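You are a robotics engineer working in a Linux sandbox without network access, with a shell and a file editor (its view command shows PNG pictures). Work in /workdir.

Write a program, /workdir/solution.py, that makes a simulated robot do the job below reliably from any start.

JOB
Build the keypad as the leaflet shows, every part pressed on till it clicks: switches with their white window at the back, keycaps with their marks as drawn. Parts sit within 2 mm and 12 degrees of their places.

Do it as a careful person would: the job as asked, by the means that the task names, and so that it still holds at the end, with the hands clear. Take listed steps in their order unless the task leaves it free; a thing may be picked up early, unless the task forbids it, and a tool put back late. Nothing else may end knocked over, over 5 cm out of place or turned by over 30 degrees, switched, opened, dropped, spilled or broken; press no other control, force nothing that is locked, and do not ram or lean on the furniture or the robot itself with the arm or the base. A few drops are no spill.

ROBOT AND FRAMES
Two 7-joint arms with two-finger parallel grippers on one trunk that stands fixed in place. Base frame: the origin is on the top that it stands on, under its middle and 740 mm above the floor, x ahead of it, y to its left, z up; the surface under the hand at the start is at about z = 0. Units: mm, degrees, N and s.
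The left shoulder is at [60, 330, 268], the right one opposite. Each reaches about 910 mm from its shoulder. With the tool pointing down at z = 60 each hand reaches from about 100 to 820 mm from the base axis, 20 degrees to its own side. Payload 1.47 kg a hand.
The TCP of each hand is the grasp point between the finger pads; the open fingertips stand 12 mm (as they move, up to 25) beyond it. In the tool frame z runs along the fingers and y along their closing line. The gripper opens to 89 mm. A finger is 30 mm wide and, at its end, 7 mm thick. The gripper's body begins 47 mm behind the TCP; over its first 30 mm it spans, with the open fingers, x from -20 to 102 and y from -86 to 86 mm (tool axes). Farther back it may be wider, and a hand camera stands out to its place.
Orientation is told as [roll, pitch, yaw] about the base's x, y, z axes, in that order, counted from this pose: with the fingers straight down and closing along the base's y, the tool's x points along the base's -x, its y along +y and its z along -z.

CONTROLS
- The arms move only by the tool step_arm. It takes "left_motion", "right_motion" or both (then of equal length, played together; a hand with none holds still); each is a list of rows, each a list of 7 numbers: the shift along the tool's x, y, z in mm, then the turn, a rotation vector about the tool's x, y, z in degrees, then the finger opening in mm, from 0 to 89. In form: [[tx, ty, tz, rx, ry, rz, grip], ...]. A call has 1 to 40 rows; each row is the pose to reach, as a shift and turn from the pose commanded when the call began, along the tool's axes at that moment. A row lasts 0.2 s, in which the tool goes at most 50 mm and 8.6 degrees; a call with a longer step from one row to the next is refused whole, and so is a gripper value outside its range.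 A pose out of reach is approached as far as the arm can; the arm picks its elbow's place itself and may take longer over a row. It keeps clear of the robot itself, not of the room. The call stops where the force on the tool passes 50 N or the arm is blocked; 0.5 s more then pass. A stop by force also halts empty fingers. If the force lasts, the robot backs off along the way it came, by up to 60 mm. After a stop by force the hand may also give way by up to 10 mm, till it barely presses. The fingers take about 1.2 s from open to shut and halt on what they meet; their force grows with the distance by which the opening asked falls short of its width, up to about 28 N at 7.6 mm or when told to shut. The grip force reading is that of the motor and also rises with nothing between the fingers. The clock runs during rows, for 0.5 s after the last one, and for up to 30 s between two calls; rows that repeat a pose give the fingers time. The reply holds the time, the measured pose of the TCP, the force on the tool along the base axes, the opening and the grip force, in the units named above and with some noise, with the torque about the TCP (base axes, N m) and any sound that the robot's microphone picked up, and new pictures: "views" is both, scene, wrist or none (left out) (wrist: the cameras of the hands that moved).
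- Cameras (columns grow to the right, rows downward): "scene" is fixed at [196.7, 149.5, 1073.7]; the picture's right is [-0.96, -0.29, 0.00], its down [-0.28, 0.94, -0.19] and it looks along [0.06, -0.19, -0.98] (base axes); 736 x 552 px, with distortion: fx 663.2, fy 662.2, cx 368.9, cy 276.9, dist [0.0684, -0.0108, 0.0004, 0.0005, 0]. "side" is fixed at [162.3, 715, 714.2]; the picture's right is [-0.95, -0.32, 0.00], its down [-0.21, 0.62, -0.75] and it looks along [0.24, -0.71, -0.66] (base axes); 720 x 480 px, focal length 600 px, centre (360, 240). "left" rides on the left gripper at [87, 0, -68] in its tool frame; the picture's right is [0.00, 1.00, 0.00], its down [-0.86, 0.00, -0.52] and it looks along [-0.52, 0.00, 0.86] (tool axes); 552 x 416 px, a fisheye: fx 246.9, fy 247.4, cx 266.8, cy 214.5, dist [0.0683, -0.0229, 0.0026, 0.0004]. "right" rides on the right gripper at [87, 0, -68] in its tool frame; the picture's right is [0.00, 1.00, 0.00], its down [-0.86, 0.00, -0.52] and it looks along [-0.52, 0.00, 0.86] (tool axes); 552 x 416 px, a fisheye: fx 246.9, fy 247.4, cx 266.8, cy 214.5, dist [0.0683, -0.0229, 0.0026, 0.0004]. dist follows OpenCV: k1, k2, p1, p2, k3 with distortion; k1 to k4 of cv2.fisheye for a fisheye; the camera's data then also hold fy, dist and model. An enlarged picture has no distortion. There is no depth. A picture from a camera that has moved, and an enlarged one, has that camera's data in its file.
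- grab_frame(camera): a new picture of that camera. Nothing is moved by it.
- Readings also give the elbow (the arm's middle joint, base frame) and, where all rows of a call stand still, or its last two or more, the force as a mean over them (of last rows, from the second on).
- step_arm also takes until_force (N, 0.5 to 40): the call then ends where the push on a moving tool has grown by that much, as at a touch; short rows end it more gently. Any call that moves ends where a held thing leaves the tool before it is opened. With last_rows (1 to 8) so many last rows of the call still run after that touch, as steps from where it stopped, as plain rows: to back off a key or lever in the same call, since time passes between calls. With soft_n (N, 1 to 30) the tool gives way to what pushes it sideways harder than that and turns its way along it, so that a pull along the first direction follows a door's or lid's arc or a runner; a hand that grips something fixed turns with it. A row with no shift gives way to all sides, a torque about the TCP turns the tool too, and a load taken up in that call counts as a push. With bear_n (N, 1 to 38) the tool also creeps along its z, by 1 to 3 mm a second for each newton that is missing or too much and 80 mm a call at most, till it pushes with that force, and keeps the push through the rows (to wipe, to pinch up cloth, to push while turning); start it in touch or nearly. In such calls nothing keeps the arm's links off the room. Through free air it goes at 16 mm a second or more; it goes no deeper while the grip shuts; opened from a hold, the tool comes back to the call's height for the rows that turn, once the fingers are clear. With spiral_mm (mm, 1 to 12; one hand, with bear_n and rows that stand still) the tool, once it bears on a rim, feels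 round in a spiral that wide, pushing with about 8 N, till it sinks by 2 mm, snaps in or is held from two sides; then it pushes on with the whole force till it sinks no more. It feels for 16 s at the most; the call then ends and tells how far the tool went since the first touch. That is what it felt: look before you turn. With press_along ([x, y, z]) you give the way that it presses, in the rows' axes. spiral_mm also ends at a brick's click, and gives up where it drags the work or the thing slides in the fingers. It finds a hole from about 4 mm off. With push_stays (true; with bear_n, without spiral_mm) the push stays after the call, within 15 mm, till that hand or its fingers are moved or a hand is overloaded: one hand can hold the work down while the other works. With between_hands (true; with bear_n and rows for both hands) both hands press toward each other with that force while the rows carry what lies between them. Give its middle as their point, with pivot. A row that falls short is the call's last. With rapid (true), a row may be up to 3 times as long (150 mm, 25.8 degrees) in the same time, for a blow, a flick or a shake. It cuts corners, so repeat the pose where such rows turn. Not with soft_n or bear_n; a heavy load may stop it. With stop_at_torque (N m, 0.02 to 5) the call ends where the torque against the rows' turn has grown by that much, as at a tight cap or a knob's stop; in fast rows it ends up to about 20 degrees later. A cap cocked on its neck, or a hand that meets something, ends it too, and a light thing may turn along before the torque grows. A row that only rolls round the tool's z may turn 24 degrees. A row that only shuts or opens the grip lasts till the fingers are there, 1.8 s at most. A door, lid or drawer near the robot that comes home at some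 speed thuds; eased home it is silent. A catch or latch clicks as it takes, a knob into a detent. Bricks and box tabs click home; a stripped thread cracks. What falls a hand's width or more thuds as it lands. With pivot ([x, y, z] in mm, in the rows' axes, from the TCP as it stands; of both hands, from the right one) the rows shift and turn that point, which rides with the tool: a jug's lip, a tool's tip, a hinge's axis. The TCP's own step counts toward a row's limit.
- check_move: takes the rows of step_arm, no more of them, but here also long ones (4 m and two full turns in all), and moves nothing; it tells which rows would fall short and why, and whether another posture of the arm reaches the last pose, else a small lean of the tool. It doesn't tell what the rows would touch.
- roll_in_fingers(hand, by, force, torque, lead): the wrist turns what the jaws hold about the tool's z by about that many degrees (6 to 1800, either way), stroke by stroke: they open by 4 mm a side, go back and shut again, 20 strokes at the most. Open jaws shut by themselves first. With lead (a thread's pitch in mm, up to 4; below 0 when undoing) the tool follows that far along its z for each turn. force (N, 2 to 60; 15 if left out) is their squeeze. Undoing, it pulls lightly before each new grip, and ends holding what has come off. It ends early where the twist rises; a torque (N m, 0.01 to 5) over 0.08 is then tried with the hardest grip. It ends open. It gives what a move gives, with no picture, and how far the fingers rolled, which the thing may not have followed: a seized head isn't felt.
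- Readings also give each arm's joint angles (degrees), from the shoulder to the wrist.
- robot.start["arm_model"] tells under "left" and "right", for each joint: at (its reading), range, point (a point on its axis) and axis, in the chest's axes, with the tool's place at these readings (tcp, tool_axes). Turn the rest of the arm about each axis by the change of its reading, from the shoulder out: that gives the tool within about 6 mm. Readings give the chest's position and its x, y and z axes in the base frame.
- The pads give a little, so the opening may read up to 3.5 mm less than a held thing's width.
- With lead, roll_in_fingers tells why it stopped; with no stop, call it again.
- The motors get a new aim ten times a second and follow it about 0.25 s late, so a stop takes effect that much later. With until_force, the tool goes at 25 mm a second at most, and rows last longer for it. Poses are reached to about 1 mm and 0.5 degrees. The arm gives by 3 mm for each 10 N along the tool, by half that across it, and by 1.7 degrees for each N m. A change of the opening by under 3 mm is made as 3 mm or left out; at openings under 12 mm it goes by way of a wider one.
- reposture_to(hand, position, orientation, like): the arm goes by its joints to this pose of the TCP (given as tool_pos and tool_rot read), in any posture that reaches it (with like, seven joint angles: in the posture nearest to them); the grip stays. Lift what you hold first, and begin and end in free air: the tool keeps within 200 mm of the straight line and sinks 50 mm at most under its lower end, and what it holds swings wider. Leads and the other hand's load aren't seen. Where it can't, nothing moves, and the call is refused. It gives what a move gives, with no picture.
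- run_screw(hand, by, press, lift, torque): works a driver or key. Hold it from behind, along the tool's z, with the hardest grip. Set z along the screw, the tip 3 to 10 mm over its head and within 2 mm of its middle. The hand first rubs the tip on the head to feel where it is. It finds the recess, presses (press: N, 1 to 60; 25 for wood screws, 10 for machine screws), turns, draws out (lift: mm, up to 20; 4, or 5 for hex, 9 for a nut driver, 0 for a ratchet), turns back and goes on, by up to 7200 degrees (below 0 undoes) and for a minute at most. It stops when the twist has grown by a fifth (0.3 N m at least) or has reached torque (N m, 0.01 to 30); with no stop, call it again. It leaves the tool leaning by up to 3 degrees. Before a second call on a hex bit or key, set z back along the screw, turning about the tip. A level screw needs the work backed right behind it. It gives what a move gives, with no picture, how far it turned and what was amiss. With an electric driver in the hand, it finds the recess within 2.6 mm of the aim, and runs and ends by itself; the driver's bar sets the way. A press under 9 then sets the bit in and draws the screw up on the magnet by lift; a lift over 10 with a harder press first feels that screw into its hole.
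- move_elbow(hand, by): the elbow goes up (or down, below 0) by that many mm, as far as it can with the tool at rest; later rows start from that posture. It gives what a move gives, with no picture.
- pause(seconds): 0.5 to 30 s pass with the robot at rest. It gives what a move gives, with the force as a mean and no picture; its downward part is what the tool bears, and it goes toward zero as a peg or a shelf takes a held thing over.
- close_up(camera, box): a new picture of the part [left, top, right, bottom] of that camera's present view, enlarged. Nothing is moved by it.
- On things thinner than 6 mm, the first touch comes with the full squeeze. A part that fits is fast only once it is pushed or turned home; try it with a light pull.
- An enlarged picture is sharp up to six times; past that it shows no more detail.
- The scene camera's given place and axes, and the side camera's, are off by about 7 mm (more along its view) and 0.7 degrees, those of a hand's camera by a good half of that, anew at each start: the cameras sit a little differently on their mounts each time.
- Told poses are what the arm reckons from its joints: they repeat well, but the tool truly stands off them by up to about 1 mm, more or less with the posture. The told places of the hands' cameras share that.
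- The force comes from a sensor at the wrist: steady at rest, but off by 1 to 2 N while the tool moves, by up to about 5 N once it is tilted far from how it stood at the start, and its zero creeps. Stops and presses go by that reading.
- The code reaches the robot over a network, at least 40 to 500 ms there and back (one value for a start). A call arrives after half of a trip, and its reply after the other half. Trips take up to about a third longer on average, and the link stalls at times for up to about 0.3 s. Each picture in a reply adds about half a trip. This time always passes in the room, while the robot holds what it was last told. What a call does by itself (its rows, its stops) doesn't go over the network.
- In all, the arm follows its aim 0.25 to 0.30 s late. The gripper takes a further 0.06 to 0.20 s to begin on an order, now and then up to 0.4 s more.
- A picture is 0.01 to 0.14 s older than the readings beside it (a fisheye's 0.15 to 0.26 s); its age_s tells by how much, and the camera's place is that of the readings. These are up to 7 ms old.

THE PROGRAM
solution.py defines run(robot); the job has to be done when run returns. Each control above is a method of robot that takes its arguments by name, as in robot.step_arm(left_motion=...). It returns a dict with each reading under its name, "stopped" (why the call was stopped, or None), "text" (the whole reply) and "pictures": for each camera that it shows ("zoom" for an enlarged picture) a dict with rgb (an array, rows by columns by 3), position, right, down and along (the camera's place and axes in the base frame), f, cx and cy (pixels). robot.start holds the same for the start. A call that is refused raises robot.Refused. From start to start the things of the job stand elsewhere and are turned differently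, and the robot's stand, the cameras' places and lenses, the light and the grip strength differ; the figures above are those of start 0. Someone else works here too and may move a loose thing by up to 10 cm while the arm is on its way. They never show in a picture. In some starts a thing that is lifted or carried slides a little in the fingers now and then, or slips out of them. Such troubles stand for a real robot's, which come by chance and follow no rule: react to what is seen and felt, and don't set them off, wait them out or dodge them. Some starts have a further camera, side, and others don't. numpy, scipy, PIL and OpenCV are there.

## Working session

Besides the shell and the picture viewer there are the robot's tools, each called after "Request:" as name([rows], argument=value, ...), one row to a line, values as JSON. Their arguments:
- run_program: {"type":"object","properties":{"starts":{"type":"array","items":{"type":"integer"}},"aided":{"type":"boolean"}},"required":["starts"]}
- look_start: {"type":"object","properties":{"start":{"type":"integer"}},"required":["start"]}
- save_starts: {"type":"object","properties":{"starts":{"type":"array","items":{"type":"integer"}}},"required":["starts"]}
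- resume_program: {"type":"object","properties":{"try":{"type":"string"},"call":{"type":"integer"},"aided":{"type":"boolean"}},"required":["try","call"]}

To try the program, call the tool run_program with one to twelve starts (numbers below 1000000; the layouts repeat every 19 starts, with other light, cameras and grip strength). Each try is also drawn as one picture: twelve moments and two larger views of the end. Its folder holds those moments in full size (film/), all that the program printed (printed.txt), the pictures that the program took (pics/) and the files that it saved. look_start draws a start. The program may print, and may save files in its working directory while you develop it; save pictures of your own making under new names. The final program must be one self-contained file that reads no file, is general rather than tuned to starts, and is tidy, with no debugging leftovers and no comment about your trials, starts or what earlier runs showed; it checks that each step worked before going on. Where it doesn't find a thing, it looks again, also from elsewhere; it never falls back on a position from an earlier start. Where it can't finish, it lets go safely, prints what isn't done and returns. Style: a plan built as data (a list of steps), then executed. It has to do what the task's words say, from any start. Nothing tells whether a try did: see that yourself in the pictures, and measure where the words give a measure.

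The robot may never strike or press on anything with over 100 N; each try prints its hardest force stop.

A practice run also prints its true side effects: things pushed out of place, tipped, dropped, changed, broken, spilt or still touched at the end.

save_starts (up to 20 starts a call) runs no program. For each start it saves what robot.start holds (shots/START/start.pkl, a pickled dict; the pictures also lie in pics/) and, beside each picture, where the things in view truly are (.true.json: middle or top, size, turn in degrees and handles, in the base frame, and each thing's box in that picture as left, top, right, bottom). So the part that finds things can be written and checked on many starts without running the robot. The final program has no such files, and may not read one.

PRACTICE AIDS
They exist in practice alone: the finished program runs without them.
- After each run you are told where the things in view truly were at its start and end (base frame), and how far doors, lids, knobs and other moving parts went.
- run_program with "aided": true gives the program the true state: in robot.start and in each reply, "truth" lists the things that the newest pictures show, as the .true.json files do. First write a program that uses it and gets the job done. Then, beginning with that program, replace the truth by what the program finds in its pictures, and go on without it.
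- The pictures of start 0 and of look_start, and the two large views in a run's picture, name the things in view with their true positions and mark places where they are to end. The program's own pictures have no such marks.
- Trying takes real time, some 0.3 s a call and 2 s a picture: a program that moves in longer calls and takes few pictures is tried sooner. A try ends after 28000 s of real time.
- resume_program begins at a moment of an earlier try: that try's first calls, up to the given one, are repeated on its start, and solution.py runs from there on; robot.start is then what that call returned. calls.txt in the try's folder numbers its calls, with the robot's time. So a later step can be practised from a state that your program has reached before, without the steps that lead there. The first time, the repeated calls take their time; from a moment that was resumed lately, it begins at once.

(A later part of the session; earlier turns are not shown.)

```bash
cd /workdir; cat src/s6_arm.py
```

```text
from s5_find import *

# ----------------------------------------------------------------------------------------------
# Keeping clear: obstacles are boxes, the robot is a set of balls and points
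# ----------------------------------------------------------------------------------------------


class Box:
    """A box of that size round a middle, both along the axes of T."""

    def __init__(self, T, size, middle=(0, 0, 0)):
        self.back, self.half = np.float32(inv(T @ pose(p=middle))), np.float32(size) / 2
        extent = np.abs(T[:3, :3]) @ self.half
        self.low, self.high = apply(T, middle) - extent, apply(T, middle) + extent

    def distances(self, columns):
        """Signed distances of points that are given as three rows of coordinates."""
        out = np.abs(self.back[:3, :3] @ columns + self.back[:3, 3:]) - self.half[:, None]
        return np.sqrt((np.maximum(out, 0) ** 2).sum(0)) + np.minimum(out.max(0), 0)


def span(x, y, z):
    """An upright box from its ranges."""
    ranges = np.array([x, y, z], float)
    return Box(pose(), np.ptp(ranges, axis=1), ranges.mean(1))


def boxes_of(solids, T):
    return [Box(T, np.ptp(s.corners, axis=0), (s.corners.min(0) + s.corners.max(0)) / 2) for s in solids]


def clearance(boxes, points, radii=0.0, most=60.0):
    """For each set of points (the last axis but one), the least room between their balls and the boxes."""
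    columns = np.ascontiguousarray(points.reshape(-1, 3).T, np.float32)
    room, reach = np.full(columns.shape[1], np.inf, np.float32), np.max(radii) + most
    low, high = columns.min(1, initial=np.inf) - reach, columns.max(1, initial=-np.inf) + reach
    for box in boxes:
        if (box.low < high).all() and (box.high > low).all():
            near = np.flatnonzero(columns[2] < box.high[2] + reach)
            for axis in 0, 1:
                near = near[np.abs(columns[axis, near] - (box.low + box.high)[axis] / 2) < (box.high - box.low)[axis] / 2 + reach]
            room[near] = np.minimum(room[near], box.distances(columns[:, near]))
    return np.minimum((room.reshape(points.shape[:-1]) - radii).min(-1), most)


def finger_points(opening):
    """Points on the rims of both fingers' pads, plates and backs, in the tool frame; for one opening or many."""
    pad = [(0, 1.4), (4.5, 1.4), (9, 1.4), (12.2, 1.4), (13.8, 2.2), (14.6, 4), (14.6, 9), (14.6, 15)]
    plate = [(0, 0), (4, 0), (8, 0), (12.2, 0), (14.7, 1.2), (15.9, 3.7), (15.9, 8), (15.9, 13), (15.9, 19), (15.9, 28)]
    rim = [(x, 0, back) for x, back in pad] + [(x, y, back) for x, back in plate for y in (2, 6.9)]
    rim += [(x, 13.5, back) for x, back in ((0, 12), (4.5, 12), (8.5, 12), (8.5, 20), (8.5, 28))]
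    x, y, back, side = np.unique([(a * x, y, back, b) for x, y, back in rim for a in (-1, 1) for b in (-1, 1)], axis=0).T
    opening = np.asarray(opening, float)[..., None]
    return np.stack(np.broadcast_arrays(x, side * (opening / 2 + y), fingertip(opening) - back), -1)


def hand_balls(opening):
    """The gripper behind its fingers, with the camera: rows of x, y, z and radius in the tool frame."""
    wide = opening / 2
    balls = [(0, s * y, z, r) for s in (-1, 1)
             for y, z, r in ((wide + 10, -24, 17), (wide + 27, -38, 14), (0.65 * wide + 46, -48 - 0.4 * wide, 13),
                             (28, -68, 27), (22, -100, 33), (15, -140, 38), (42, -165, 18))]
    balls += [(-48, y, z, 11) for y in (-10, 10) for z in (-88, -118)]
    balls += [(0, 0, -66, 26), (0, 0, -180, 42), (95, 0, -83, 23), (68, 0, -104, 12), (48, 0, -118, 12)]
    return np.array(balls, float)


def placed(poses, points):
    """The points in each of the poses."""
    poses = np.asarray(poses)
    return points @ np.swapaxes(poses[..., :3, :3], -1, -2) + poses[..., None, :3, 3]


# ----------------------------------------------------------------------------------------------
# The arms
# ----------------------------------------------------------------------------------------------

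CRUISE = 85.0  # height of the hand's lowest point between places
REST = np.array([0.0, -20, 0, 95, 0, 105, 0])  # the hand high in front of its own shoulder
ARM_ROOM = 10.0  # kept between an arm and the room


def above(T, extra=0.0):
    """T raised until the fingers and the hand clear what lies on the bench."""
    balls = np.vstack([hand_balls(40), [(0, 0, 10, 20)]])
    lowest = (apply(T, balls[:, :3])[:, 2] - balls[:, 3]).min()
    return shifted(T, Z * (max(0.0, CRUISE - lowest) + extra))


class Trouble(Exception):
    """A step could not be done as planned; the text says why."""


class Linkage:
    """The kinematics of one arm, counted from the posture with all joints at zero."""

    def __init__(self, start, side):
        model = start["arm_model"][side]
        chest = pose(np.array(start["chest axes"], float).T, start["chest position"])
        self.limits, self.tool = np.array(model["range"], float), tool_pose(start, side)
        self.points, self.axes = apply(chest, model["point"]), unit(np.array(model["axis"]) @ chest[:3, :3].T)
        self.tool, self.points, self.axes = self.forward(-np.array(model["at"], float))
        self.shoulder = self.points[1]

    def forward(self, joints):
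        """The tool's pose, and a point and the direction of each joint's axis."""
        R, p, points, axes = np.eye(3), np.zeros(3), [], []
        for point, axis, angle in zip(self.points, self.axes, joints):
            points.append(R @ point + p)
            axes.append(R @ axis)
            R = R @ turn(axis, angle)
            p = points[-1] - R @ point
        return pose(R, p) @ self.tool, np.array(points), np.array(axes)

    def spare(self, joints):
        """Degrees left to the nearest joint limit."""
        return np.minimum(joints - self.limits[:, 0], self.limits[:, 1] - joints).min(-1)

    def solve(self, T, joints):
        """The posture nearest to these joints that reaches T, or None."""
        joints = np.array(joints, float)
        for _ in range(30):
            now, points, axes = self.forward(joints)
            miss = np.r_[T[:3, 3] - now[:3, 3], 200 * cv2.Rodrigues(T[:3, :3] @ now[:3, :3].T)[0].ravel()]
            if np.linalg.norm(miss) < 0.3:
                return joints if self.spare(joints) > 3 else None
            rates = np.radians(np.c_[np.cross(axes, now[:3, 3] - points), 200 * axes])
            change = rates @ np.linalg.solve(rates.T @ rates + 0.001 * np.eye(6), miss)
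            joints += change * min(1.0, 20 / np.abs(change).max())
        return None

    def postures(self, T):
        """Postures that reach T, the plainest first: for each angle of the last joint the others follow."""
        last = np.arange(-168.0, 169.0, 4.0)
        hand = T[:3, :3] @ self.tool[:3, :3].T @ turns(self.axes[6], -last)
        span_ = apply(T @ inv(self.tool), self.points[6]) + hand @ (self.points[5] - self.points[6]) - self.shoulder
        length, line, across = np.linalg.norm(span_, axis=1), unit(span_), hand @ self.axes[5]
        bends = np.linspace(24.0, 181.0, 80)
        folded = self.points[3] - self.shoulder + turns(self.axes[3], bends) @ (self.points[5] - self.points[3])
        bend = np.interp(-length, -np.linalg.norm(folded, axis=1), bends, left=-90, right=270)
        elbow = turns(self.axes[3], bend)
        own_line = unit(self.points[3] - self.shoulder + elbow @ (self.points[5] - self.points[3]))
        own_forearm = elbow @ self.axes[4]
        lean, skew = (own_line * own_forearm).sum(1), (line * across).sum(1)
        fixed = lean[:, None] * (line - skew[:, None] * across) / (1 - skew[:, None] ** 2 + 1e-9)
        free = 1 - (fixed ** 2).sum(1)
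        found = []
        for side, back in itertools.product((1, -1), (1, -1)):
            forearm = fixed + side * np.sqrt(np.abs(free))[:, None] * unit(np.cross(line, across))
            upper = frames(line, forearm) @ np.swapaxes(frames(own_line, own_forearm), 1, 2)
            wrist = np.swapaxes(upper @ elbow, 1, 2) @ hand
            first = np.arctan2(back * upper[:, 1, 2], back * upper[:, 0, 2])
            third = np.arctan2(back * upper[:, 2, 1], -back * upper[:, 2, 0])
            angles = np.c_[first, back * np.arccos(np.clip(upper[:, 2, 2], -1, 1)), third, np.zeros(len(last)),
                           np.arctan2(-wrist[:, 0, 1], wrist[:, 1, 1]), np.arctan2(-wrist[:, 2, 0], wrist[:, 2, 2]),
                           np.zeros(len(last))]
            joints = np.degrees(angles) * np.round(self.axes[:, 1] + self.axes[:, 2])
            joints[:, 3], joints[:, 6] = bend, last
            found.append(joints[(free > 0) & (self.spare(joints) > 6) & (np.abs(joints[:, 0]) < 135)])
        found = np.vstack(found)
        return found[np.argsort(self.awkwardness(found))]

    def awkwardness(self, joints):
        """Grows as the elbow swings out, the wrist turns over and a joint nears its limit."""
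        return np.abs(joints[..., 2]) + 0.3 * np.abs(joints[..., 4]) + 3 * np.maximum(15 - self.spare(joints), 0)

    def balls(self, joints, opening):
        """Balls that cover the arm and the hand: their middles and radii."""
        T, points, _ = self.forward(joints)
        shoulder, elbow, wrist, hand = points[1], points[3], points[5], hand_balls(opening)
        middles = [(shoulder + elbow) / 2, elbow, 0.67 * elbow + 0.33 * wrist, 0.33 * elbow + 0.67 * wrist, wrist,
                   apply(T, (0, 0, -235))]
        return (np.vstack([middles, apply(T, hand[:, :3]), apply(T, [(0, s * (opening / 2 + 4), 8) for s in (-1, 1)])]),
                np.r_[90, 95, 90, 75, 68, 48, hand[:, 3], 22, 22])


def tool_pose(reading, side):
    R = Rotation.from_euler("xyz", reading[side + "_tool_rot"], degrees=True).as_matrix()
    return pose(R @ DOWN, reading[side + "_tool_pos"])


class Lens:
    """A hand's fisheye camera. Its mount is its pose on the tool: as told at first, then as calibrated."""

    def __init__(self, picture, tool):
        axes = Rotation.from_matrix(np.array([picture["right"], picture["down"], picture["along"]], float).T)
        self.mount = inv(tool) @ pose(axes.as_matrix(), picture["position"])
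        self.f, self.dist = np.array([picture["f"], picture["fy"]]), picture["dist"]
        self.middle, self.size = np.array([picture["cx"], picture["cy"]]), np.array(picture["rgb"].shape[1::-1])
        self.mat_colour = None

    def window(self, tool, point, radius):
        """The box of the fisheye picture that holds a ball round that point."""
        q = apply(inv(tool @ self.mount), point)
        angle = math.atan2(math.hypot(q[0], q[1]), q[2])
        bent = angle * (1 + sum(k * angle ** (2 * n + 2) for n, k in enumerate(self.dist)))
        half = np.clip(self.f[0] * radius / np.linalg.norm(q), 12, self.size[1] / 2 - 1)
        middle = np.clip(self.middle + self.f * bent * unit(q[:2]), half, self.size - 1 - half)
        return [int(round(v)) for v in (*(middle - half), *(middle + half))]


class Arm:
    """One arm with its gripper and camera."""

    def __init__(self, robot, side, room):
        self.robot, self.side, self.room, self.other = robot, side, room, None
        self.linkage = Linkage(robot.start, side)
        self.read(robot.start)
        self.lens = Lens(robot.start.get("pictures", robot.start)[side], self.tool)
        self.aim, self.opening, self.clicks = self.tool, min(self.gap, 89.0), 0
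        self.held, self.width = None, 0.0  # the part between the fingers, posed in the tool frame; its width

    def read(self, reply):
        self.tool, self.joints = tool_pose(reply, self.side), np.array(reply[self.side + "_joint angles"], float)
        self.force = np.array(reply.get(self.side + "_mean force", reply[self.side + "_force"]), float)
        self.gap = float(reply[self.side + "_finger_gap"])

    def took(self, reply, aim):
        """Takes in a move's reply; true if the move ran to its end."""
        self.read(reply)
        self.clicks += bool(re.search(r"heard.*(snap|click)", reply["text"]))
        self.aim = self.tool if reply["stopped"] else aim
        return not reply["stopped"]

    def follow(self, poses, **options):
        rows = [[*twist_between(self.aim, T).tolist(), float(self.opening)] for T in poses]
        return self.took(self.robot.step_arm(**{self.side + "_motion": rows}, **options), poses[-1])

    def move(self, T, step=30.0, rest=1, **options):
        """Goes straight to T, by that many mm a row; true if nothing stopped it."""
        start, way = self.aim, twist_between(self.aim, T)
        count = min(40 - rest, max(1, math.ceil(max(np.linalg.norm(way[:3]) / step, np.linalg.norm(way[3:]) / 7))))
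        return self.follow([twisted(start, way * (k + 1) / count) for k in range(count)] + [T] * rest, **options)

    def reach(self, T, rest=1):
        """Goes straight to T through what should be free air."""
        if not self.move(T, rest=rest):
            raise Trouble(f"the {self.side} hand was stopped at {self.tool[:3, 3].round()}")

    def settle(self, T, within=0.3, tries=5):
        """Comes as near to T as the joints' steps allow."""
        for _ in range(tries):
            miss = T[:3, 3] - self.tool[:3, 3]
            if np.linalg.norm(miss @ T[:3, :3] * (1, 1, 0.7)) < within:
                return
            self.move(pose(T[:3, :3], self.aim[:3, 3] + miss * (0.6 if np.linalg.norm(miss) < 1 else 1.0)))

    def set_fingers(self, opening):
        self.opening = opening
        self.follow([self.aim])

    def look(self, point, radius, blockers=()):
        """An enlarged picture of the ball round that point."""
        picture = self.robot.close_up(camera=self.side, box=self.lens.window(self.tool, point, radius))
        return View(picture["pictures"]["zoom"], self.tool, self.lens, [(hand_shape(self.gap), self.tool), *blockers])

    def room_at(self, postures, opening, boxes, beside, fingers=True):
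        """The least room that these postures leave to the boxes, and to the other arm in the posture beside."""
        middles, radii = zip(*[self.linkage.balls(joints, opening) for joints in postures])
        count = None if fingers else -2
        middles, radii = np.array(middles)[:, :count], radii[0][:count]
        others, sizes = self.other.linkage.balls(beside, self.other.gap)
        between = np.linalg.norm(middles[:, :, None] - others[:count], axis=-1) - radii[:, None] - sizes[:count]
        own_foot = span(*[(v - 60, v + 60) for v in self.linkage.shoulder[:2]], (0, 330))
        other_foot = span(*[(v - 65, v + 65) for v in self.other.linkage.shoulder[:2]], (0, 330))
        return min(clearance(boxes + [other_foot], middles, radii).min(), between.min() - 5,
                   clearance([own_foot], middles[:, 4:], radii[4:]).min() - 5)

    def posture_for(self, T, opening, plain=False, beside=REST):
        """A posture that reaches T, and above it, with room to spare; or None. A plain one has its elbow up."""
        walls, postures = self.room.walls(), self.linkage.postures(T)
        if plain:
            postures = postures[(np.abs(postures[:, 2]) < 35) & (np.abs(postures[:, 4]) < 110)]
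        for joints in postures[:48:3]:
            if self.room_at([joints], opening, walls, beside, fingers=False) > ARM_ROOM:
                raised = self.linkage.solve(above(T), joints)
                if raised is not None and self.room_at([raised], opening, walls, beside, fingers=False) > ARM_ROOM:
                    return joints
        return None

    def reaches(self, T, joints, beside):
        """Whether a posture near these joints reaches T, and above it, with room to spare."""
        postures = [self.linkage.solve(goal, joints) for goal in (T, above(T))]
        boxes = self.room.walls() + self.room.things()
        return all(p is not None for p in postures) and self.room_at(postures, self.opening, boxes, beside) > ARM_ROOM

    def route(self, start, end):
        """Postures, the last of them end, between which the joints can go straight; or None."""
        boxes, beside = self.room.walls() + self.room.things(), self.other.joints
        least = min(ARM_ROOM, self.room_at([start, end], self.gap, boxes, beside)) - 3
        high = np.r_[25.0, -15, 0, 115, 0, 80, (start[6] + end[6]) / 2]
        random = np.random.default_rng(0)
        vias = [high + random.uniform(0, 1) * ((start + end) / 2 - high) + random.normal(0, 20, 7) for _ in range(80)]
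        for via in [[], [high]] + [[via] for via in vias if self.linkage.spare(via) > 10]:
            stops = [start, *via, end]
            legs = [np.linspace(a, b, 3 + int(np.abs(b - a).max() / 6))[1:] for a, b in zip(stops, stops[1:])]
            if all(self.room_at(leg, self.gap, boxes, beside) > least for leg in legs):
                return stops[1:]
        return None

    def swing(self, end):
        """Moves the joints straight to that posture, in pieces if the tool would stray far from a line."""
        middle = (self.joints + end) / 2
        first, halfway, T = (self.linkage.forward(joints)[0] for joints in (self.joints, middle, end))
        if np.linalg.norm((first + T)[:3, 3] / 2 - halfway[:3, 3]) > 120 or halfway[2, 3] < min(first[2, 3], T[2, 3]) - 25:
            self.swing(middle)
            return self.swing(end)
        angles = Rotation.from_matrix(T[:3, :3] @ DOWN).as_euler("xyz", degrees=True)
        try:
            reply = self.robot.reposture_to(hand=self.side, position=T[:3, 3].tolist(),
                                            orientation=angles.tolist(), like=end.tolist())
        except self.robot.Refused as refusal:
            raise Trouble(f"the {self.side} arm was refused its way: {refusal}") from None
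        if not self.took(reply, T):
            raise Trouble(f"the {self.side} arm was stopped on its way: {reply['stopped']}")

    def rise(self, extra=0.0):
        T = above(self.aim, extra)
        if T[2, 3] > self.aim[2, 3] + 3:
            self.move(T, rest=0)

    def travel(self, T, joints):
        """Goes through free air to T in about that posture, or to above T if T is low."""
        self.rise()
        for extra in 0, 60, 130:
            start = self.linkage.solve(shifted(self.aim, Z * extra), self.joints) if extra else self.joints
            end = self.linkage.solve(above(T, extra), joints)
            stops = None if start is None or end is None else self.route(start, end)
            if stops:
                self.rise(extra)
                for posture in stops:
                    self.swing(posture)
                if extra:
                    self.move(above(T), rest=0)
                return
        raise Trouble(f"the {self.side} arm finds no clear way to {T[:3, 3].round()}")

    @property
    def parked(self):
        return np.abs(REST - self.joints).max() < 3

    def park(self):
        """Gets out of the other arm's way."""
        if not self.parked:
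            self.travel(self.linkage.forward(REST)[0], REST)

    def go(self, T, joints, alone=True):
        """Comes to rest at T. If it is to be alone there, the other arm makes way first."""
        if alone:
            self.other.park()
        self.travel(T, joints)
        self.reach(T)

    def look_from(self, places, point, radius, blockers=()):
        """Pictures of the ball round that point from those of the places that it can get to."""
        views = []
        for place in filter(None, places):
            try:
                self.go(*place)
                views.append(self.look(point, radius, blockers))
            except Trouble as trouble:
                print(f"A view is left out: {trouble}.")
        return views

    def vantage(self, point, eyes, near, yaws=None, tilts=(0, 25, -20), radius=10.0):
        """Of the tool poses that put the camera at one of the eyes, the one closest to near, and its posture.

        The view stays free of the fingers for radius degrees round the point."""
        yaws = yaw_of(near) + 180 + np.arange(0, 360, 45) if yaws is None else yaws
        choices = []
        for yaw, tilt in itertools.product(yaws, tilts):
            R = turn(Z, yaw) @ DOWN @ turn(Y, tilt)
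            for eye in eyes:
                T = pose(R, eye - R @ self.lens.mount[:3, 3])
                right, down, along = apply(inv(T @ self.lens.mount), point)
                if abs(right) < 0.6 * along and radius - 46 < math.degrees(math.atan2(down, along)) < 12 - radius:
                    distance, angle = apart(T, near)
                    choices.append((distance + 2 * angle + abs(tilt), len(choices), T))
        for _, _, T in sorted(choices):
            joints = self.posture_for(T, self.opening, plain=True) if above(T)[2, 3] < T[2, 3] + 25 else None
            if joints is not None:
                return T, joints
        return None

    def vantages_round(self, point, start=0.0, distance=205.0):
        """Up to three places that show the point from different sides."""
        ways = [turn(Z, start + a) @ turn(Y, b) @ Z for b in (30, 15) for a in range(0, 360, 45)]
        places, used = [], []
        for count, alike in [(8, 0.76)] * 3 + [(16, 0.88)] * 2:
            eyes = [point + distance * way for way in ways[:count] if all(way @ other < alike for other in used)]
            found = self.vantage(point, eyes, places[-1][0] if places else self.tool) if len(places) < 3 else None
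            if found:
                places.append(found)
                used.append(unit((found[0] @ self.lens.mount)[:3, 3] - point))
        return places
```

```bash
cd /workdir; cat src/s7_bench.py src/s8_grips.py
```

```text
from s6_arm import *

# ----------------------------------------------------------------------------------------------
# What is known of the bench
# ----------------------------------------------------------------------------------------------

FLOOR = Chart((90, 680), (-720, 720), 1.5)
NEUTRALS = ["white", "pale", "steel", "grey"]
GUISES = {"steel": NEUTRALS, "white": NEUTRALS, "black": ["black", "grey", "pale"], "mat": [],
          "yellow": ["yellow", "gold", "black"], "cloth": ["cloth", "gold", "red", "black", "yellow"]}


@dataclass(eq=False)
class Part:
    kind: str
    pose: np.ndarray
    sureness: float = 0.0  # by how much its marks fit better this way round than any other

    @property
    def shape(self):
        return SHAPES[self.kind]

    @property
    def centre(self):
        return apply(self.pose, self.shape.centre)


def footprint(view, points, z, margin):
    """The cells of the floor chart that these points' hull covers, as the view shows it on the level z."""
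    cells = (view.on_level(view.pixels(points), z)[:, :2] - FLOOR.corner) / FLOOR.cell
    hull, mask = cv2.convexHull(np.int32(np.rint(cells[:, ::-1]))), np.zeros(FLOOR.xy.shape[:2], np.uint8)
    cv2.fillConvexPoly(mask, hull, 1)
    return cv2.polylines(mask, [hull], True, 1, round(2 * margin / FLOOR.cell)) > 0


def colour_maps(view, z):
    """The floor chart's cells that the view shows, how much it counts for each, and their likeness to each colour."""
    image, showing = FLOOR.picture(view, z)
    aside = np.linalg.norm(FLOOR.xy[showing] - view.camera[:2, 3], axis=1)
    return showing, np.exp(-0.5 * (aside / 110) ** 2), likeness(image[showing] / view.light)


class Bench:
    """The room round the robot, and the things on the table."""

    def __init__(self):
        self.case, self.fixtures, self.cloths = None, {}, []
        self.loose, self.lumps = [], []  # parts not yet fitted; places where something unknown lies
        self.fitted = []  # parts with their poses in the case's frame
        self.right, self.left, self.far = -440.0, 440.0, 470.0  # how far the table is known to be free

    def walls(self):
        """Table, walls, the post between the arms and the leaflets that lean at the far side."""
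        wide, high = (-1500, 1500), (0, 1500)
        return [span(wide, wide, (-100, 0)), span(wide, (-1500, self.right), high), span(wide, (self.left, 1500), high),
                span((self.far + 220, 1500), wide, high), span((-70, 80), (-60, 60), high),
                Box(pose(turn(Y, -60), (self.far, 0, 0)), (270, 3000, 100), (135, 0, -50))]

    def on_case(self):
        return [(part.shape, self.case @ part.pose) for part in self.fitted]

    def things(self, but=None):
        """Boxes round all that lies on the table, except one part."""
        if self.case is None or not self.fixtures:
            return [span((130, 700), (-700, 700), (0, 50))]
        shapes = [*self.fixtures.items(), (CASE, self.case), *self.on_case()]
        shapes += [(part.shape, part.pose) for part in self.loose if part is not but]
        lumps = [Box(pose(p=point), (20, 20, 20)) for point in self.lumps]
        return [b for shape, T in shapes for b in boxes_of(shape.solids, T)] + lumps + self.cloths

    def level_at(self, point):
        """The height of the surface under that point."""
        surfaces = [*self.fixtures.items(), (CASE, self.case)]
        return max([0.0] + [T[2, 3] for shape, T in surfaces
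                            if (np.abs(apply(inv(T), point)[:2]) < shape.corners.max(0)[:2]).all()])

    def find_case(self, view_sets):
        """True if one of the sets of views shows the case."""
        fits = [(None, 0.0)]
        for views in filter(None, view_sets):
            T = search_level(views, CASE, PLATE_TOP, Chart((110, 560), (-400, 400), 2.0))
            fits.append(best_fit(views, CASE, [T, T @ HALF_TURN], WIDE[:9], (9, 9, 1, 0.05, 0.05, 3)))
        T, support = max(fits, key=lambda fit: fit[1])
        if support > 0.3:
            self.case = T
        return support > 0.3

    def find_fixtures(self, views):
        for shape, z in FIXTURES.items():
            T = search_level(views, shape, z, Chart((60, 640), (-600, 600), 2.5), range(-90, 90, 3))
            T = fit_pose(views, shape, T, WIDE[:9], T, (9, 9, 1, 0.05, 0.05, 3))
            if edge_support(views, shape, T, 0.7) > 0.35:
                self.fixtures[shape] = flat_pose(*T[:2, 3], z, yaw_of(T))

    def measure_room(self, views):
        """Takes the table's extent and any cloth on it from the colours; gives the cloth's cells."""
        votes = np.zeros(FLOOR.xy.shape[:2] + (len(HUES),), np.float32)
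        for view in views:
            showing, weight, like = colour_maps(view, 2.0)
            votes[showing] += weight[:, None] * like
        colours = np.where(votes.max(2) > 0, votes.argmax(2), -1)
        free = ndimage.binary_opening(np.isin(colours, [HUES.index("table"), HUES.index("mat")]), iterations=3)
        regions = ndimage.label(free)[0]
        x, y = FLOOR.xy[regions == np.bincount(regions[free]).argmax()].T
        table = FLOOR.xy[ndimage.binary_opening(colours == HUES.index("table"), iterations=3), 1]
        self.right, self.left = np.percentile(table, [0.5, 99.5])
        self.far = float(np.median([x[y == column].max() for column in np.unique(y)[::10]]))
        regions, count = ndimage.label(ndimage.binary_opening(colours == HUES.index("cloth"), iterations=2))
        cloth = np.isin(regions, [k for k in range(1, count + 1) if (regions == k).sum() * FLOOR.cell ** 2 > 1200])
        self.cloths = []
        for area, height in (cloth, 20), (ndimage.binary_erosion(cloth, iterations=14), 45):
            x, y = FLOOR.xy[area].T
            self.cloths += [span((k * 15, k * 15 + 15), (y[x // 15 == k].min(), y[x // 15 == k].max()), (0, height))
                            for k in np.unique(x // 15)]
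        return ndimage.binary_dilation(cloth, iterations=8)

    def strays(self, views, cloth, feet):
        """Points where the views show colours that belong to nothing fixed, with their strengths, strongest first."""
        total, count = np.zeros((2, *FLOOR.xy.shape[:2]))
        for view in views:
            showing, weight, like = colour_maps(view, 13.0)
            areas = [(cloth, GUISES["cloth"]), (showing, ["mat", "table"])]
            areas += [(footprint(view, apply(T, shape.corners), 13.0, 3), HUES) for shape, T in self.on_case()]
            for shape, T in [*self.fixtures.items(), (CASE, self.case)]:
                patches = [(s.colour, s.corners) for s in shape.solids] + [(p.colour, p.polygon) for p in shape.prints]
                areas += [(footprint(view, apply(T, points), 13.0, 3), GUISES[colour]) for colour, points in patches]
            expected = np.zeros(like.shape, bool)
            for area, colours in areas:
                expected |= area[showing, None] & np.isin(HUES, colours)
            odd = np.zeros(showing.shape)
            odd[showing] = 1 - (like * expected).max(1)
            total[showing] += weight * ndimage.grey_opening(odd, 3)[showing]
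            count[showing] += weight
        x, y = np.moveaxis(FLOOR.xy, -1, 0)
        bench = (x < self.far - 10) & (y > self.right + 15) & (y < self.left - 15)
        for foot in feet:
            bench &= np.linalg.norm(FLOOR.xy - foot[:2], axis=-1) > 80
        odd = ndimage.gaussian_filter(bench * total / (count + 0.02), 4.5 / FLOOR.cell)
        peaks = (odd == ndimage.maximum_filter(odd, 11)) & (odd > 0.02)
        points = [np.r_[xy, self.level_at(np.r_[xy, 0]) + 5] for xy in FLOOR.xy[peaks]]
        return sorted(zip(odd[peaks], points), key=lambda peak: -peak[0])
from s7_bench import *

# ----------------------------------------------------------------------------------------------
# Choosing how to hold a part. Costs are plain numbers: 0 is ideal, infinity is impossible.
# ----------------------------------------------------------------------------------------------

PLAY = 3.0  # each finger's distance from a part as it comes and goes
DETOUR = 5.0  # the cost of setting a part down, or handing it over, to take it anew
GRIP = np.dtype([("pose", float, (4, 4)), ("width", float), ("cost", float), ("skew", float), ("way", int)])


def push_line(kind):
    """Where, in a part's own frame, its seat pushes back."""
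    return np.array([0, 5.05 if kind == "display" else 0, 0])


def profile(shape, R, cell):
    """The cells of a shape's outline seen along the y axis of R, and how far it reaches each way in each."""
    corners = shape.corners @ R
    x, z = np.meshgrid(*[np.arange(v.min() + cell / 2, v.max(), cell) for v in corners.T[::2]])
    cells, low, high = np.c_[x.ravel(), np.zeros(x.size), z.ravel()] @ R.T, np.inf, -np.inf
    for solid in shape.solids + shape.details:
        begins, ends = solid.crossing(cells, R[None, :, 1])
        low, high = np.where(ends > begins, np.minimum(low, begins), low), np.where(ends > begins, np.maximum(high, ends), high)
    return cells[high > low], np.float32(-low[high > low]), np.float32(high[high > low])


@functools.lru_cache(maxsize=None)
def grips(kind, cell=0.5):
    """All firm grips of a part: the tool's pose in the part's frame, the width between the pads, the cost,
    how askew they would press it into its seat, and a number that those from the same direction share."""
    rows = []
    for way, (yaw, lean) in enumerate(itertools.product((0, 90), range(-165, 181, 15))):
        R = turn(Z, yaw) @ DOWN @ turn(Y, lean)
        cells, *reaches = profile(SHAPES[kind], turn(Z, yaw) @ DOWN, cell)
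        x, _, z = (cells @ R).T
        asides = np.arange(-24, 24.1, 3.0 if lean % 90 else 1.5)
        for depth in np.arange(math.floor(z.min()) + 2, z.max() + 3, 1.0 if lean % 180 else 0.5):
            inward = np.minimum(15.9 - np.abs(x - asides[:, None]), depth - z)  # from the plates' rims
            faces = [np.where(inward > 1.0, reach, -99).max(1, keepdims=True) for reach in reaches]
            touch = (inward > 1.7) & (reaches[0] > faces[0] - 0.5) & (reaches[1] > faces[1] - 0.5)
            bumps = ((inward > -0.6) & ((reaches[0] > faces[0] + 1.5) | (reaches[1] > faces[1] + 1.5))).any(1)
            for k in np.flatnonzero(~bumps & (touch.sum(1) * cell ** 2 > 7)):
                width, middle = (faces[1] + faces[0])[k, 0], (faces[1] - faces[0])[k, 0] / 2
                hold = (touch[k].sum() + 0.15 * (inward[k] > 1.7).sum()) * cell ** 2
                skew = 0.4 * abs(x[touch[k]].mean() - push_line(kind) @ R[:, 0]) + (abs(lean) / 10 if abs(lean) < 20 else np.inf)
                rows.append((pose(R, R @ (asides[k], middle, depth - fingertip(width))), width,
                             2.5 * math.log(1 + 70 / hold) + 0.02 * abs(asides[k]), skew, way))
    return np.array(rows, GRIP)


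def crowding(holds, widths, T, boxes, steepest=50):
    """The cost of the fingers' nearness to the boxes, for these holds of a part at T."""
    tools, cost = T @ holds, np.full(len(holds), np.inf)
    fine = -tools[:, 2, 2] > math.cos(math.radians(steepest))
    points = np.concatenate([finger_points(widths[fine]), finger_points(widths[fine] + 2 * PLAY)], 1)
    room = clearance(boxes, placed(tools[fine], points), most=2.0)
    cost[fine] = np.where(room > 0.45, 0.8 * (2 - room) ** 2, np.inf) + (4 * (1 + tools[fine, 2, 2]) if steepest < 180 else 0)
    return cost


def standing(kind):
    """A part's pose when it stands upright on the mat, at the origin."""
    return pose(p=Z * (MAT_TOP - SHAPES[kind].corners[:, 2].min()))


def onward_costs(bench, kind, seats, choices):
    """For each of these grips, the cost of fitting the part with it, and of standing it on the mat."""
    fitting, plumb = np.full(len(choices), np.inf), np.isfinite(choices["skew"])
    fitting[plumb] = choices["skew"][plumb] + np.min(
        [crowding(choices["pose"][plumb], choices["width"][plumb], seat, bench.things()) for seat in seats], 0)
    mat = span((-99, 99), (-99, 99), (0, MAT_TOP))
    return fitting, DETOUR + crowding(choices["pose"], choices["width"], standing(kind), [mat])


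def handing_costs(choices, onward):
    """For each grip, the cost of the best one that leaves the part to another hand, from above."""
    heights = placed(choices["pose"], finger_points(choices["width"]))[..., 2]
    order = np.argsort(-heights.min(1))
    best = np.r_[np.inf, np.minimum.accumulate((choices["cost"] + onward)[order])]
    return best[np.searchsorted(-heights.min(1)[order], -heights.max(1) - 0.7)] + DETOUR - 2


def best_of_each_way(choices, costs):
    order = np.argsort(costs)[:np.isfinite(costs).sum()]
    firsts = np.sort(np.unique(choices["way"][order], return_index=True)[1])
    return [(costs[k], choices[k]) for k in order[firsts]]


def effort(arm, T, width, beside=REST):
    """The cost for an arm of having its tool at T, and its posture for that."""
    balls = hand_balls(width + 2 * PLAY)
    clear = clearance(arm.room.things(), apply(T, balls[:, :3]), balls[:, 3], 10) > 2
    joints = arm.posture_for(T, width + 2 * PLAY, beside=beside) if clear else None
    return (np.inf if joints is None else arm.linkage.awkwardness(joints) / 25), joints


@dataclass
class Grasp:
    cost: float
    arm: Arm
    part: Part
    hold: np.ndarray  # the tool's pose in the part's frame
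    width: float
    joints: np.ndarray


def resting(bench, part):
    """The part's pose, with a small error in height taken out so that it touches what it lies on."""
    gap = clearance(bench.walls()[:1] + bench.things(part), apply(part.pose, part.shape.corners))
    return shifted(part.pose, -Z * gap) if abs(gap) < 2.5 else part.pose


def standing_places(bench, kind, count):
    """Upright poses on the mat with room all round, where both arms reach."""
    spots = apply(bench.fixtures[MAT], np.mgrid[-120:121:15, -285:286:15, 5:6].reshape(3, -1).T)
    room = clearance(bench.things()[1:], spots[:, None], most=55)
    order = np.argsort(np.abs(spots[:, :2] - (350, 0)).sum(1) - 15 * room)
    return [flat_pose(*spots[k, :2], 0, yaw) @ standing(kind) for k in order[:4 * count:4] for yaw in range(0, 360, 45)]


def plan_pick(bench, arms, parts, seats):
    """The best way to pick up one of the parts on its way to one of the seats, or None."""
    kind, options = parts[0].kind, []
    choices = grips(kind)
    fitting, setting = onward_costs(bench, kind, seats, choices)
    routes = [(fitting, seats), (setting, standing_places(bench, kind, 1)),
              (np.minimum(handing_costs(choices, np.minimum(fitting, setting)), 5 * DETOUR), [])]
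    for part in parts:
        if kind == "knob":
            part.pose = part.pose @ pose(turn(Z, math.degrees(math.atan2(part.pose[2, 1], part.pose[2, 0]))))
        here = choices["cost"] + crowding(choices["pose"], choices["width"], resting(bench, part),
                                          bench.walls() + bench.things(part))
        options += [(cost, part, grip, goals) for onward, goals in routes
                    for cost, grip in best_of_each_way(choices, here + onward)]
    best = Grasp(np.inf, *[None] * 5)
    for cost, part, grip, goals in sorted(options, key=lambda option: option[0]):
        for arm, hold in itertools.product(arms, (grip["pose"], grip["pose"] @ HALF_TURN)):
            total = cost + 0.5 * arm.parked
            if total < best.cost:
                extra, joints = effort(arm, part.pose @ hold, grip["width"])
                if total + extra < best.cost:
                    extra += min([effort(arm, goal @ hold, grip["width"])[0] for goal in goals], default=0)
                if total + extra < best.cost:
                    best = Grasp(total + extra, arm, part, hold, grip["width"], joints)
    return best if best.arm else None


def plan_placing(arm, places, most=np.inf):
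    """Of these poses for the part in hand, the one that is easiest to reach, and the posture; or None."""
    hold, best = inv(arm.held.pose), (most, None)
    for place in places:
        cost = crowding(hold[None], np.array([arm.gap]), place, arm.room.things(), 62)[0]
        if cost < best[0]:
            extra, joints = effort(arm, place @ hold, arm.gap)
            best = min(best, (cost + extra, (place, joints)), key=lambda choice: choice[0])
    return best[1]


def plan_handover(bench, giver, seats):
    """Where the giver is to hold its part out, in which posture, and how the other hand takes it; or None."""
    kind, taker, given = giver.held.kind, giver.other, inv(giver.held.pose)
    choices = grips(kind)
    fingers = boxes_of(finger_solids(giver.gap + 2 * PLAY) + finger_solids(giver.gap), given)
    here = choices["cost"] + 0.5 * crowding(choices["pose"], choices["width"], pose(), fingers, 180)
    routes = zip(onward_costs(bench, kind, seats, choices), (seats, standing_places(bench, kind, 1)))
    options = [(cost, grip, goals) for onward, goals in routes for cost, grip in best_of_each_way(choices, here + onward)]
    inward = -np.sign(taker.linkage.shoulder[1]) * Y
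    attitudes = [turn(Z, swing) @ frames(inward * math.cos(dip) - Z * math.sin(dip), X)[:, [1, 2, 0]] @ turn(Z, roll)
                 for dip in np.radians([0, 20, 45, 70]) for swing in (0, -25, 25) for roll in range(0, 360, 45)]
    for _, grip, goals in sorted(options, key=lambda option: option[0])[:6]:
        best = np.inf, None
        for hold in grip["pose"], grip["pose"] @ HALF_TURN:
            onward = min(effort(taker, goal @ hold, grip["width"])[0] for goal in goals)
            for R in attitudes if onward < best[0] else []:
                T = pose(R) @ inv(hold)
                T[:3, 3] = 360, 0, 150
                ahead = (T @ given)[:3, 2]
                if ahead[2] < 0.1 and ahead @ inward < 0.1:
                    cost, joints = effort(giver, T @ given, giver.gap)
                    if onward + cost < best[0]:
                        extra, other = effort(taker, T @ hold, grip["width"], joints)
                        if onward + cost + extra < best[0]:
                            grasp = Grasp(cost + extra, taker, Part(kind, T), hold, grip["width"], other)
                            best = onward + cost + extra, (T @ given, joints, grasp)
        if best[1]:
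            return best[1]
    return None
```

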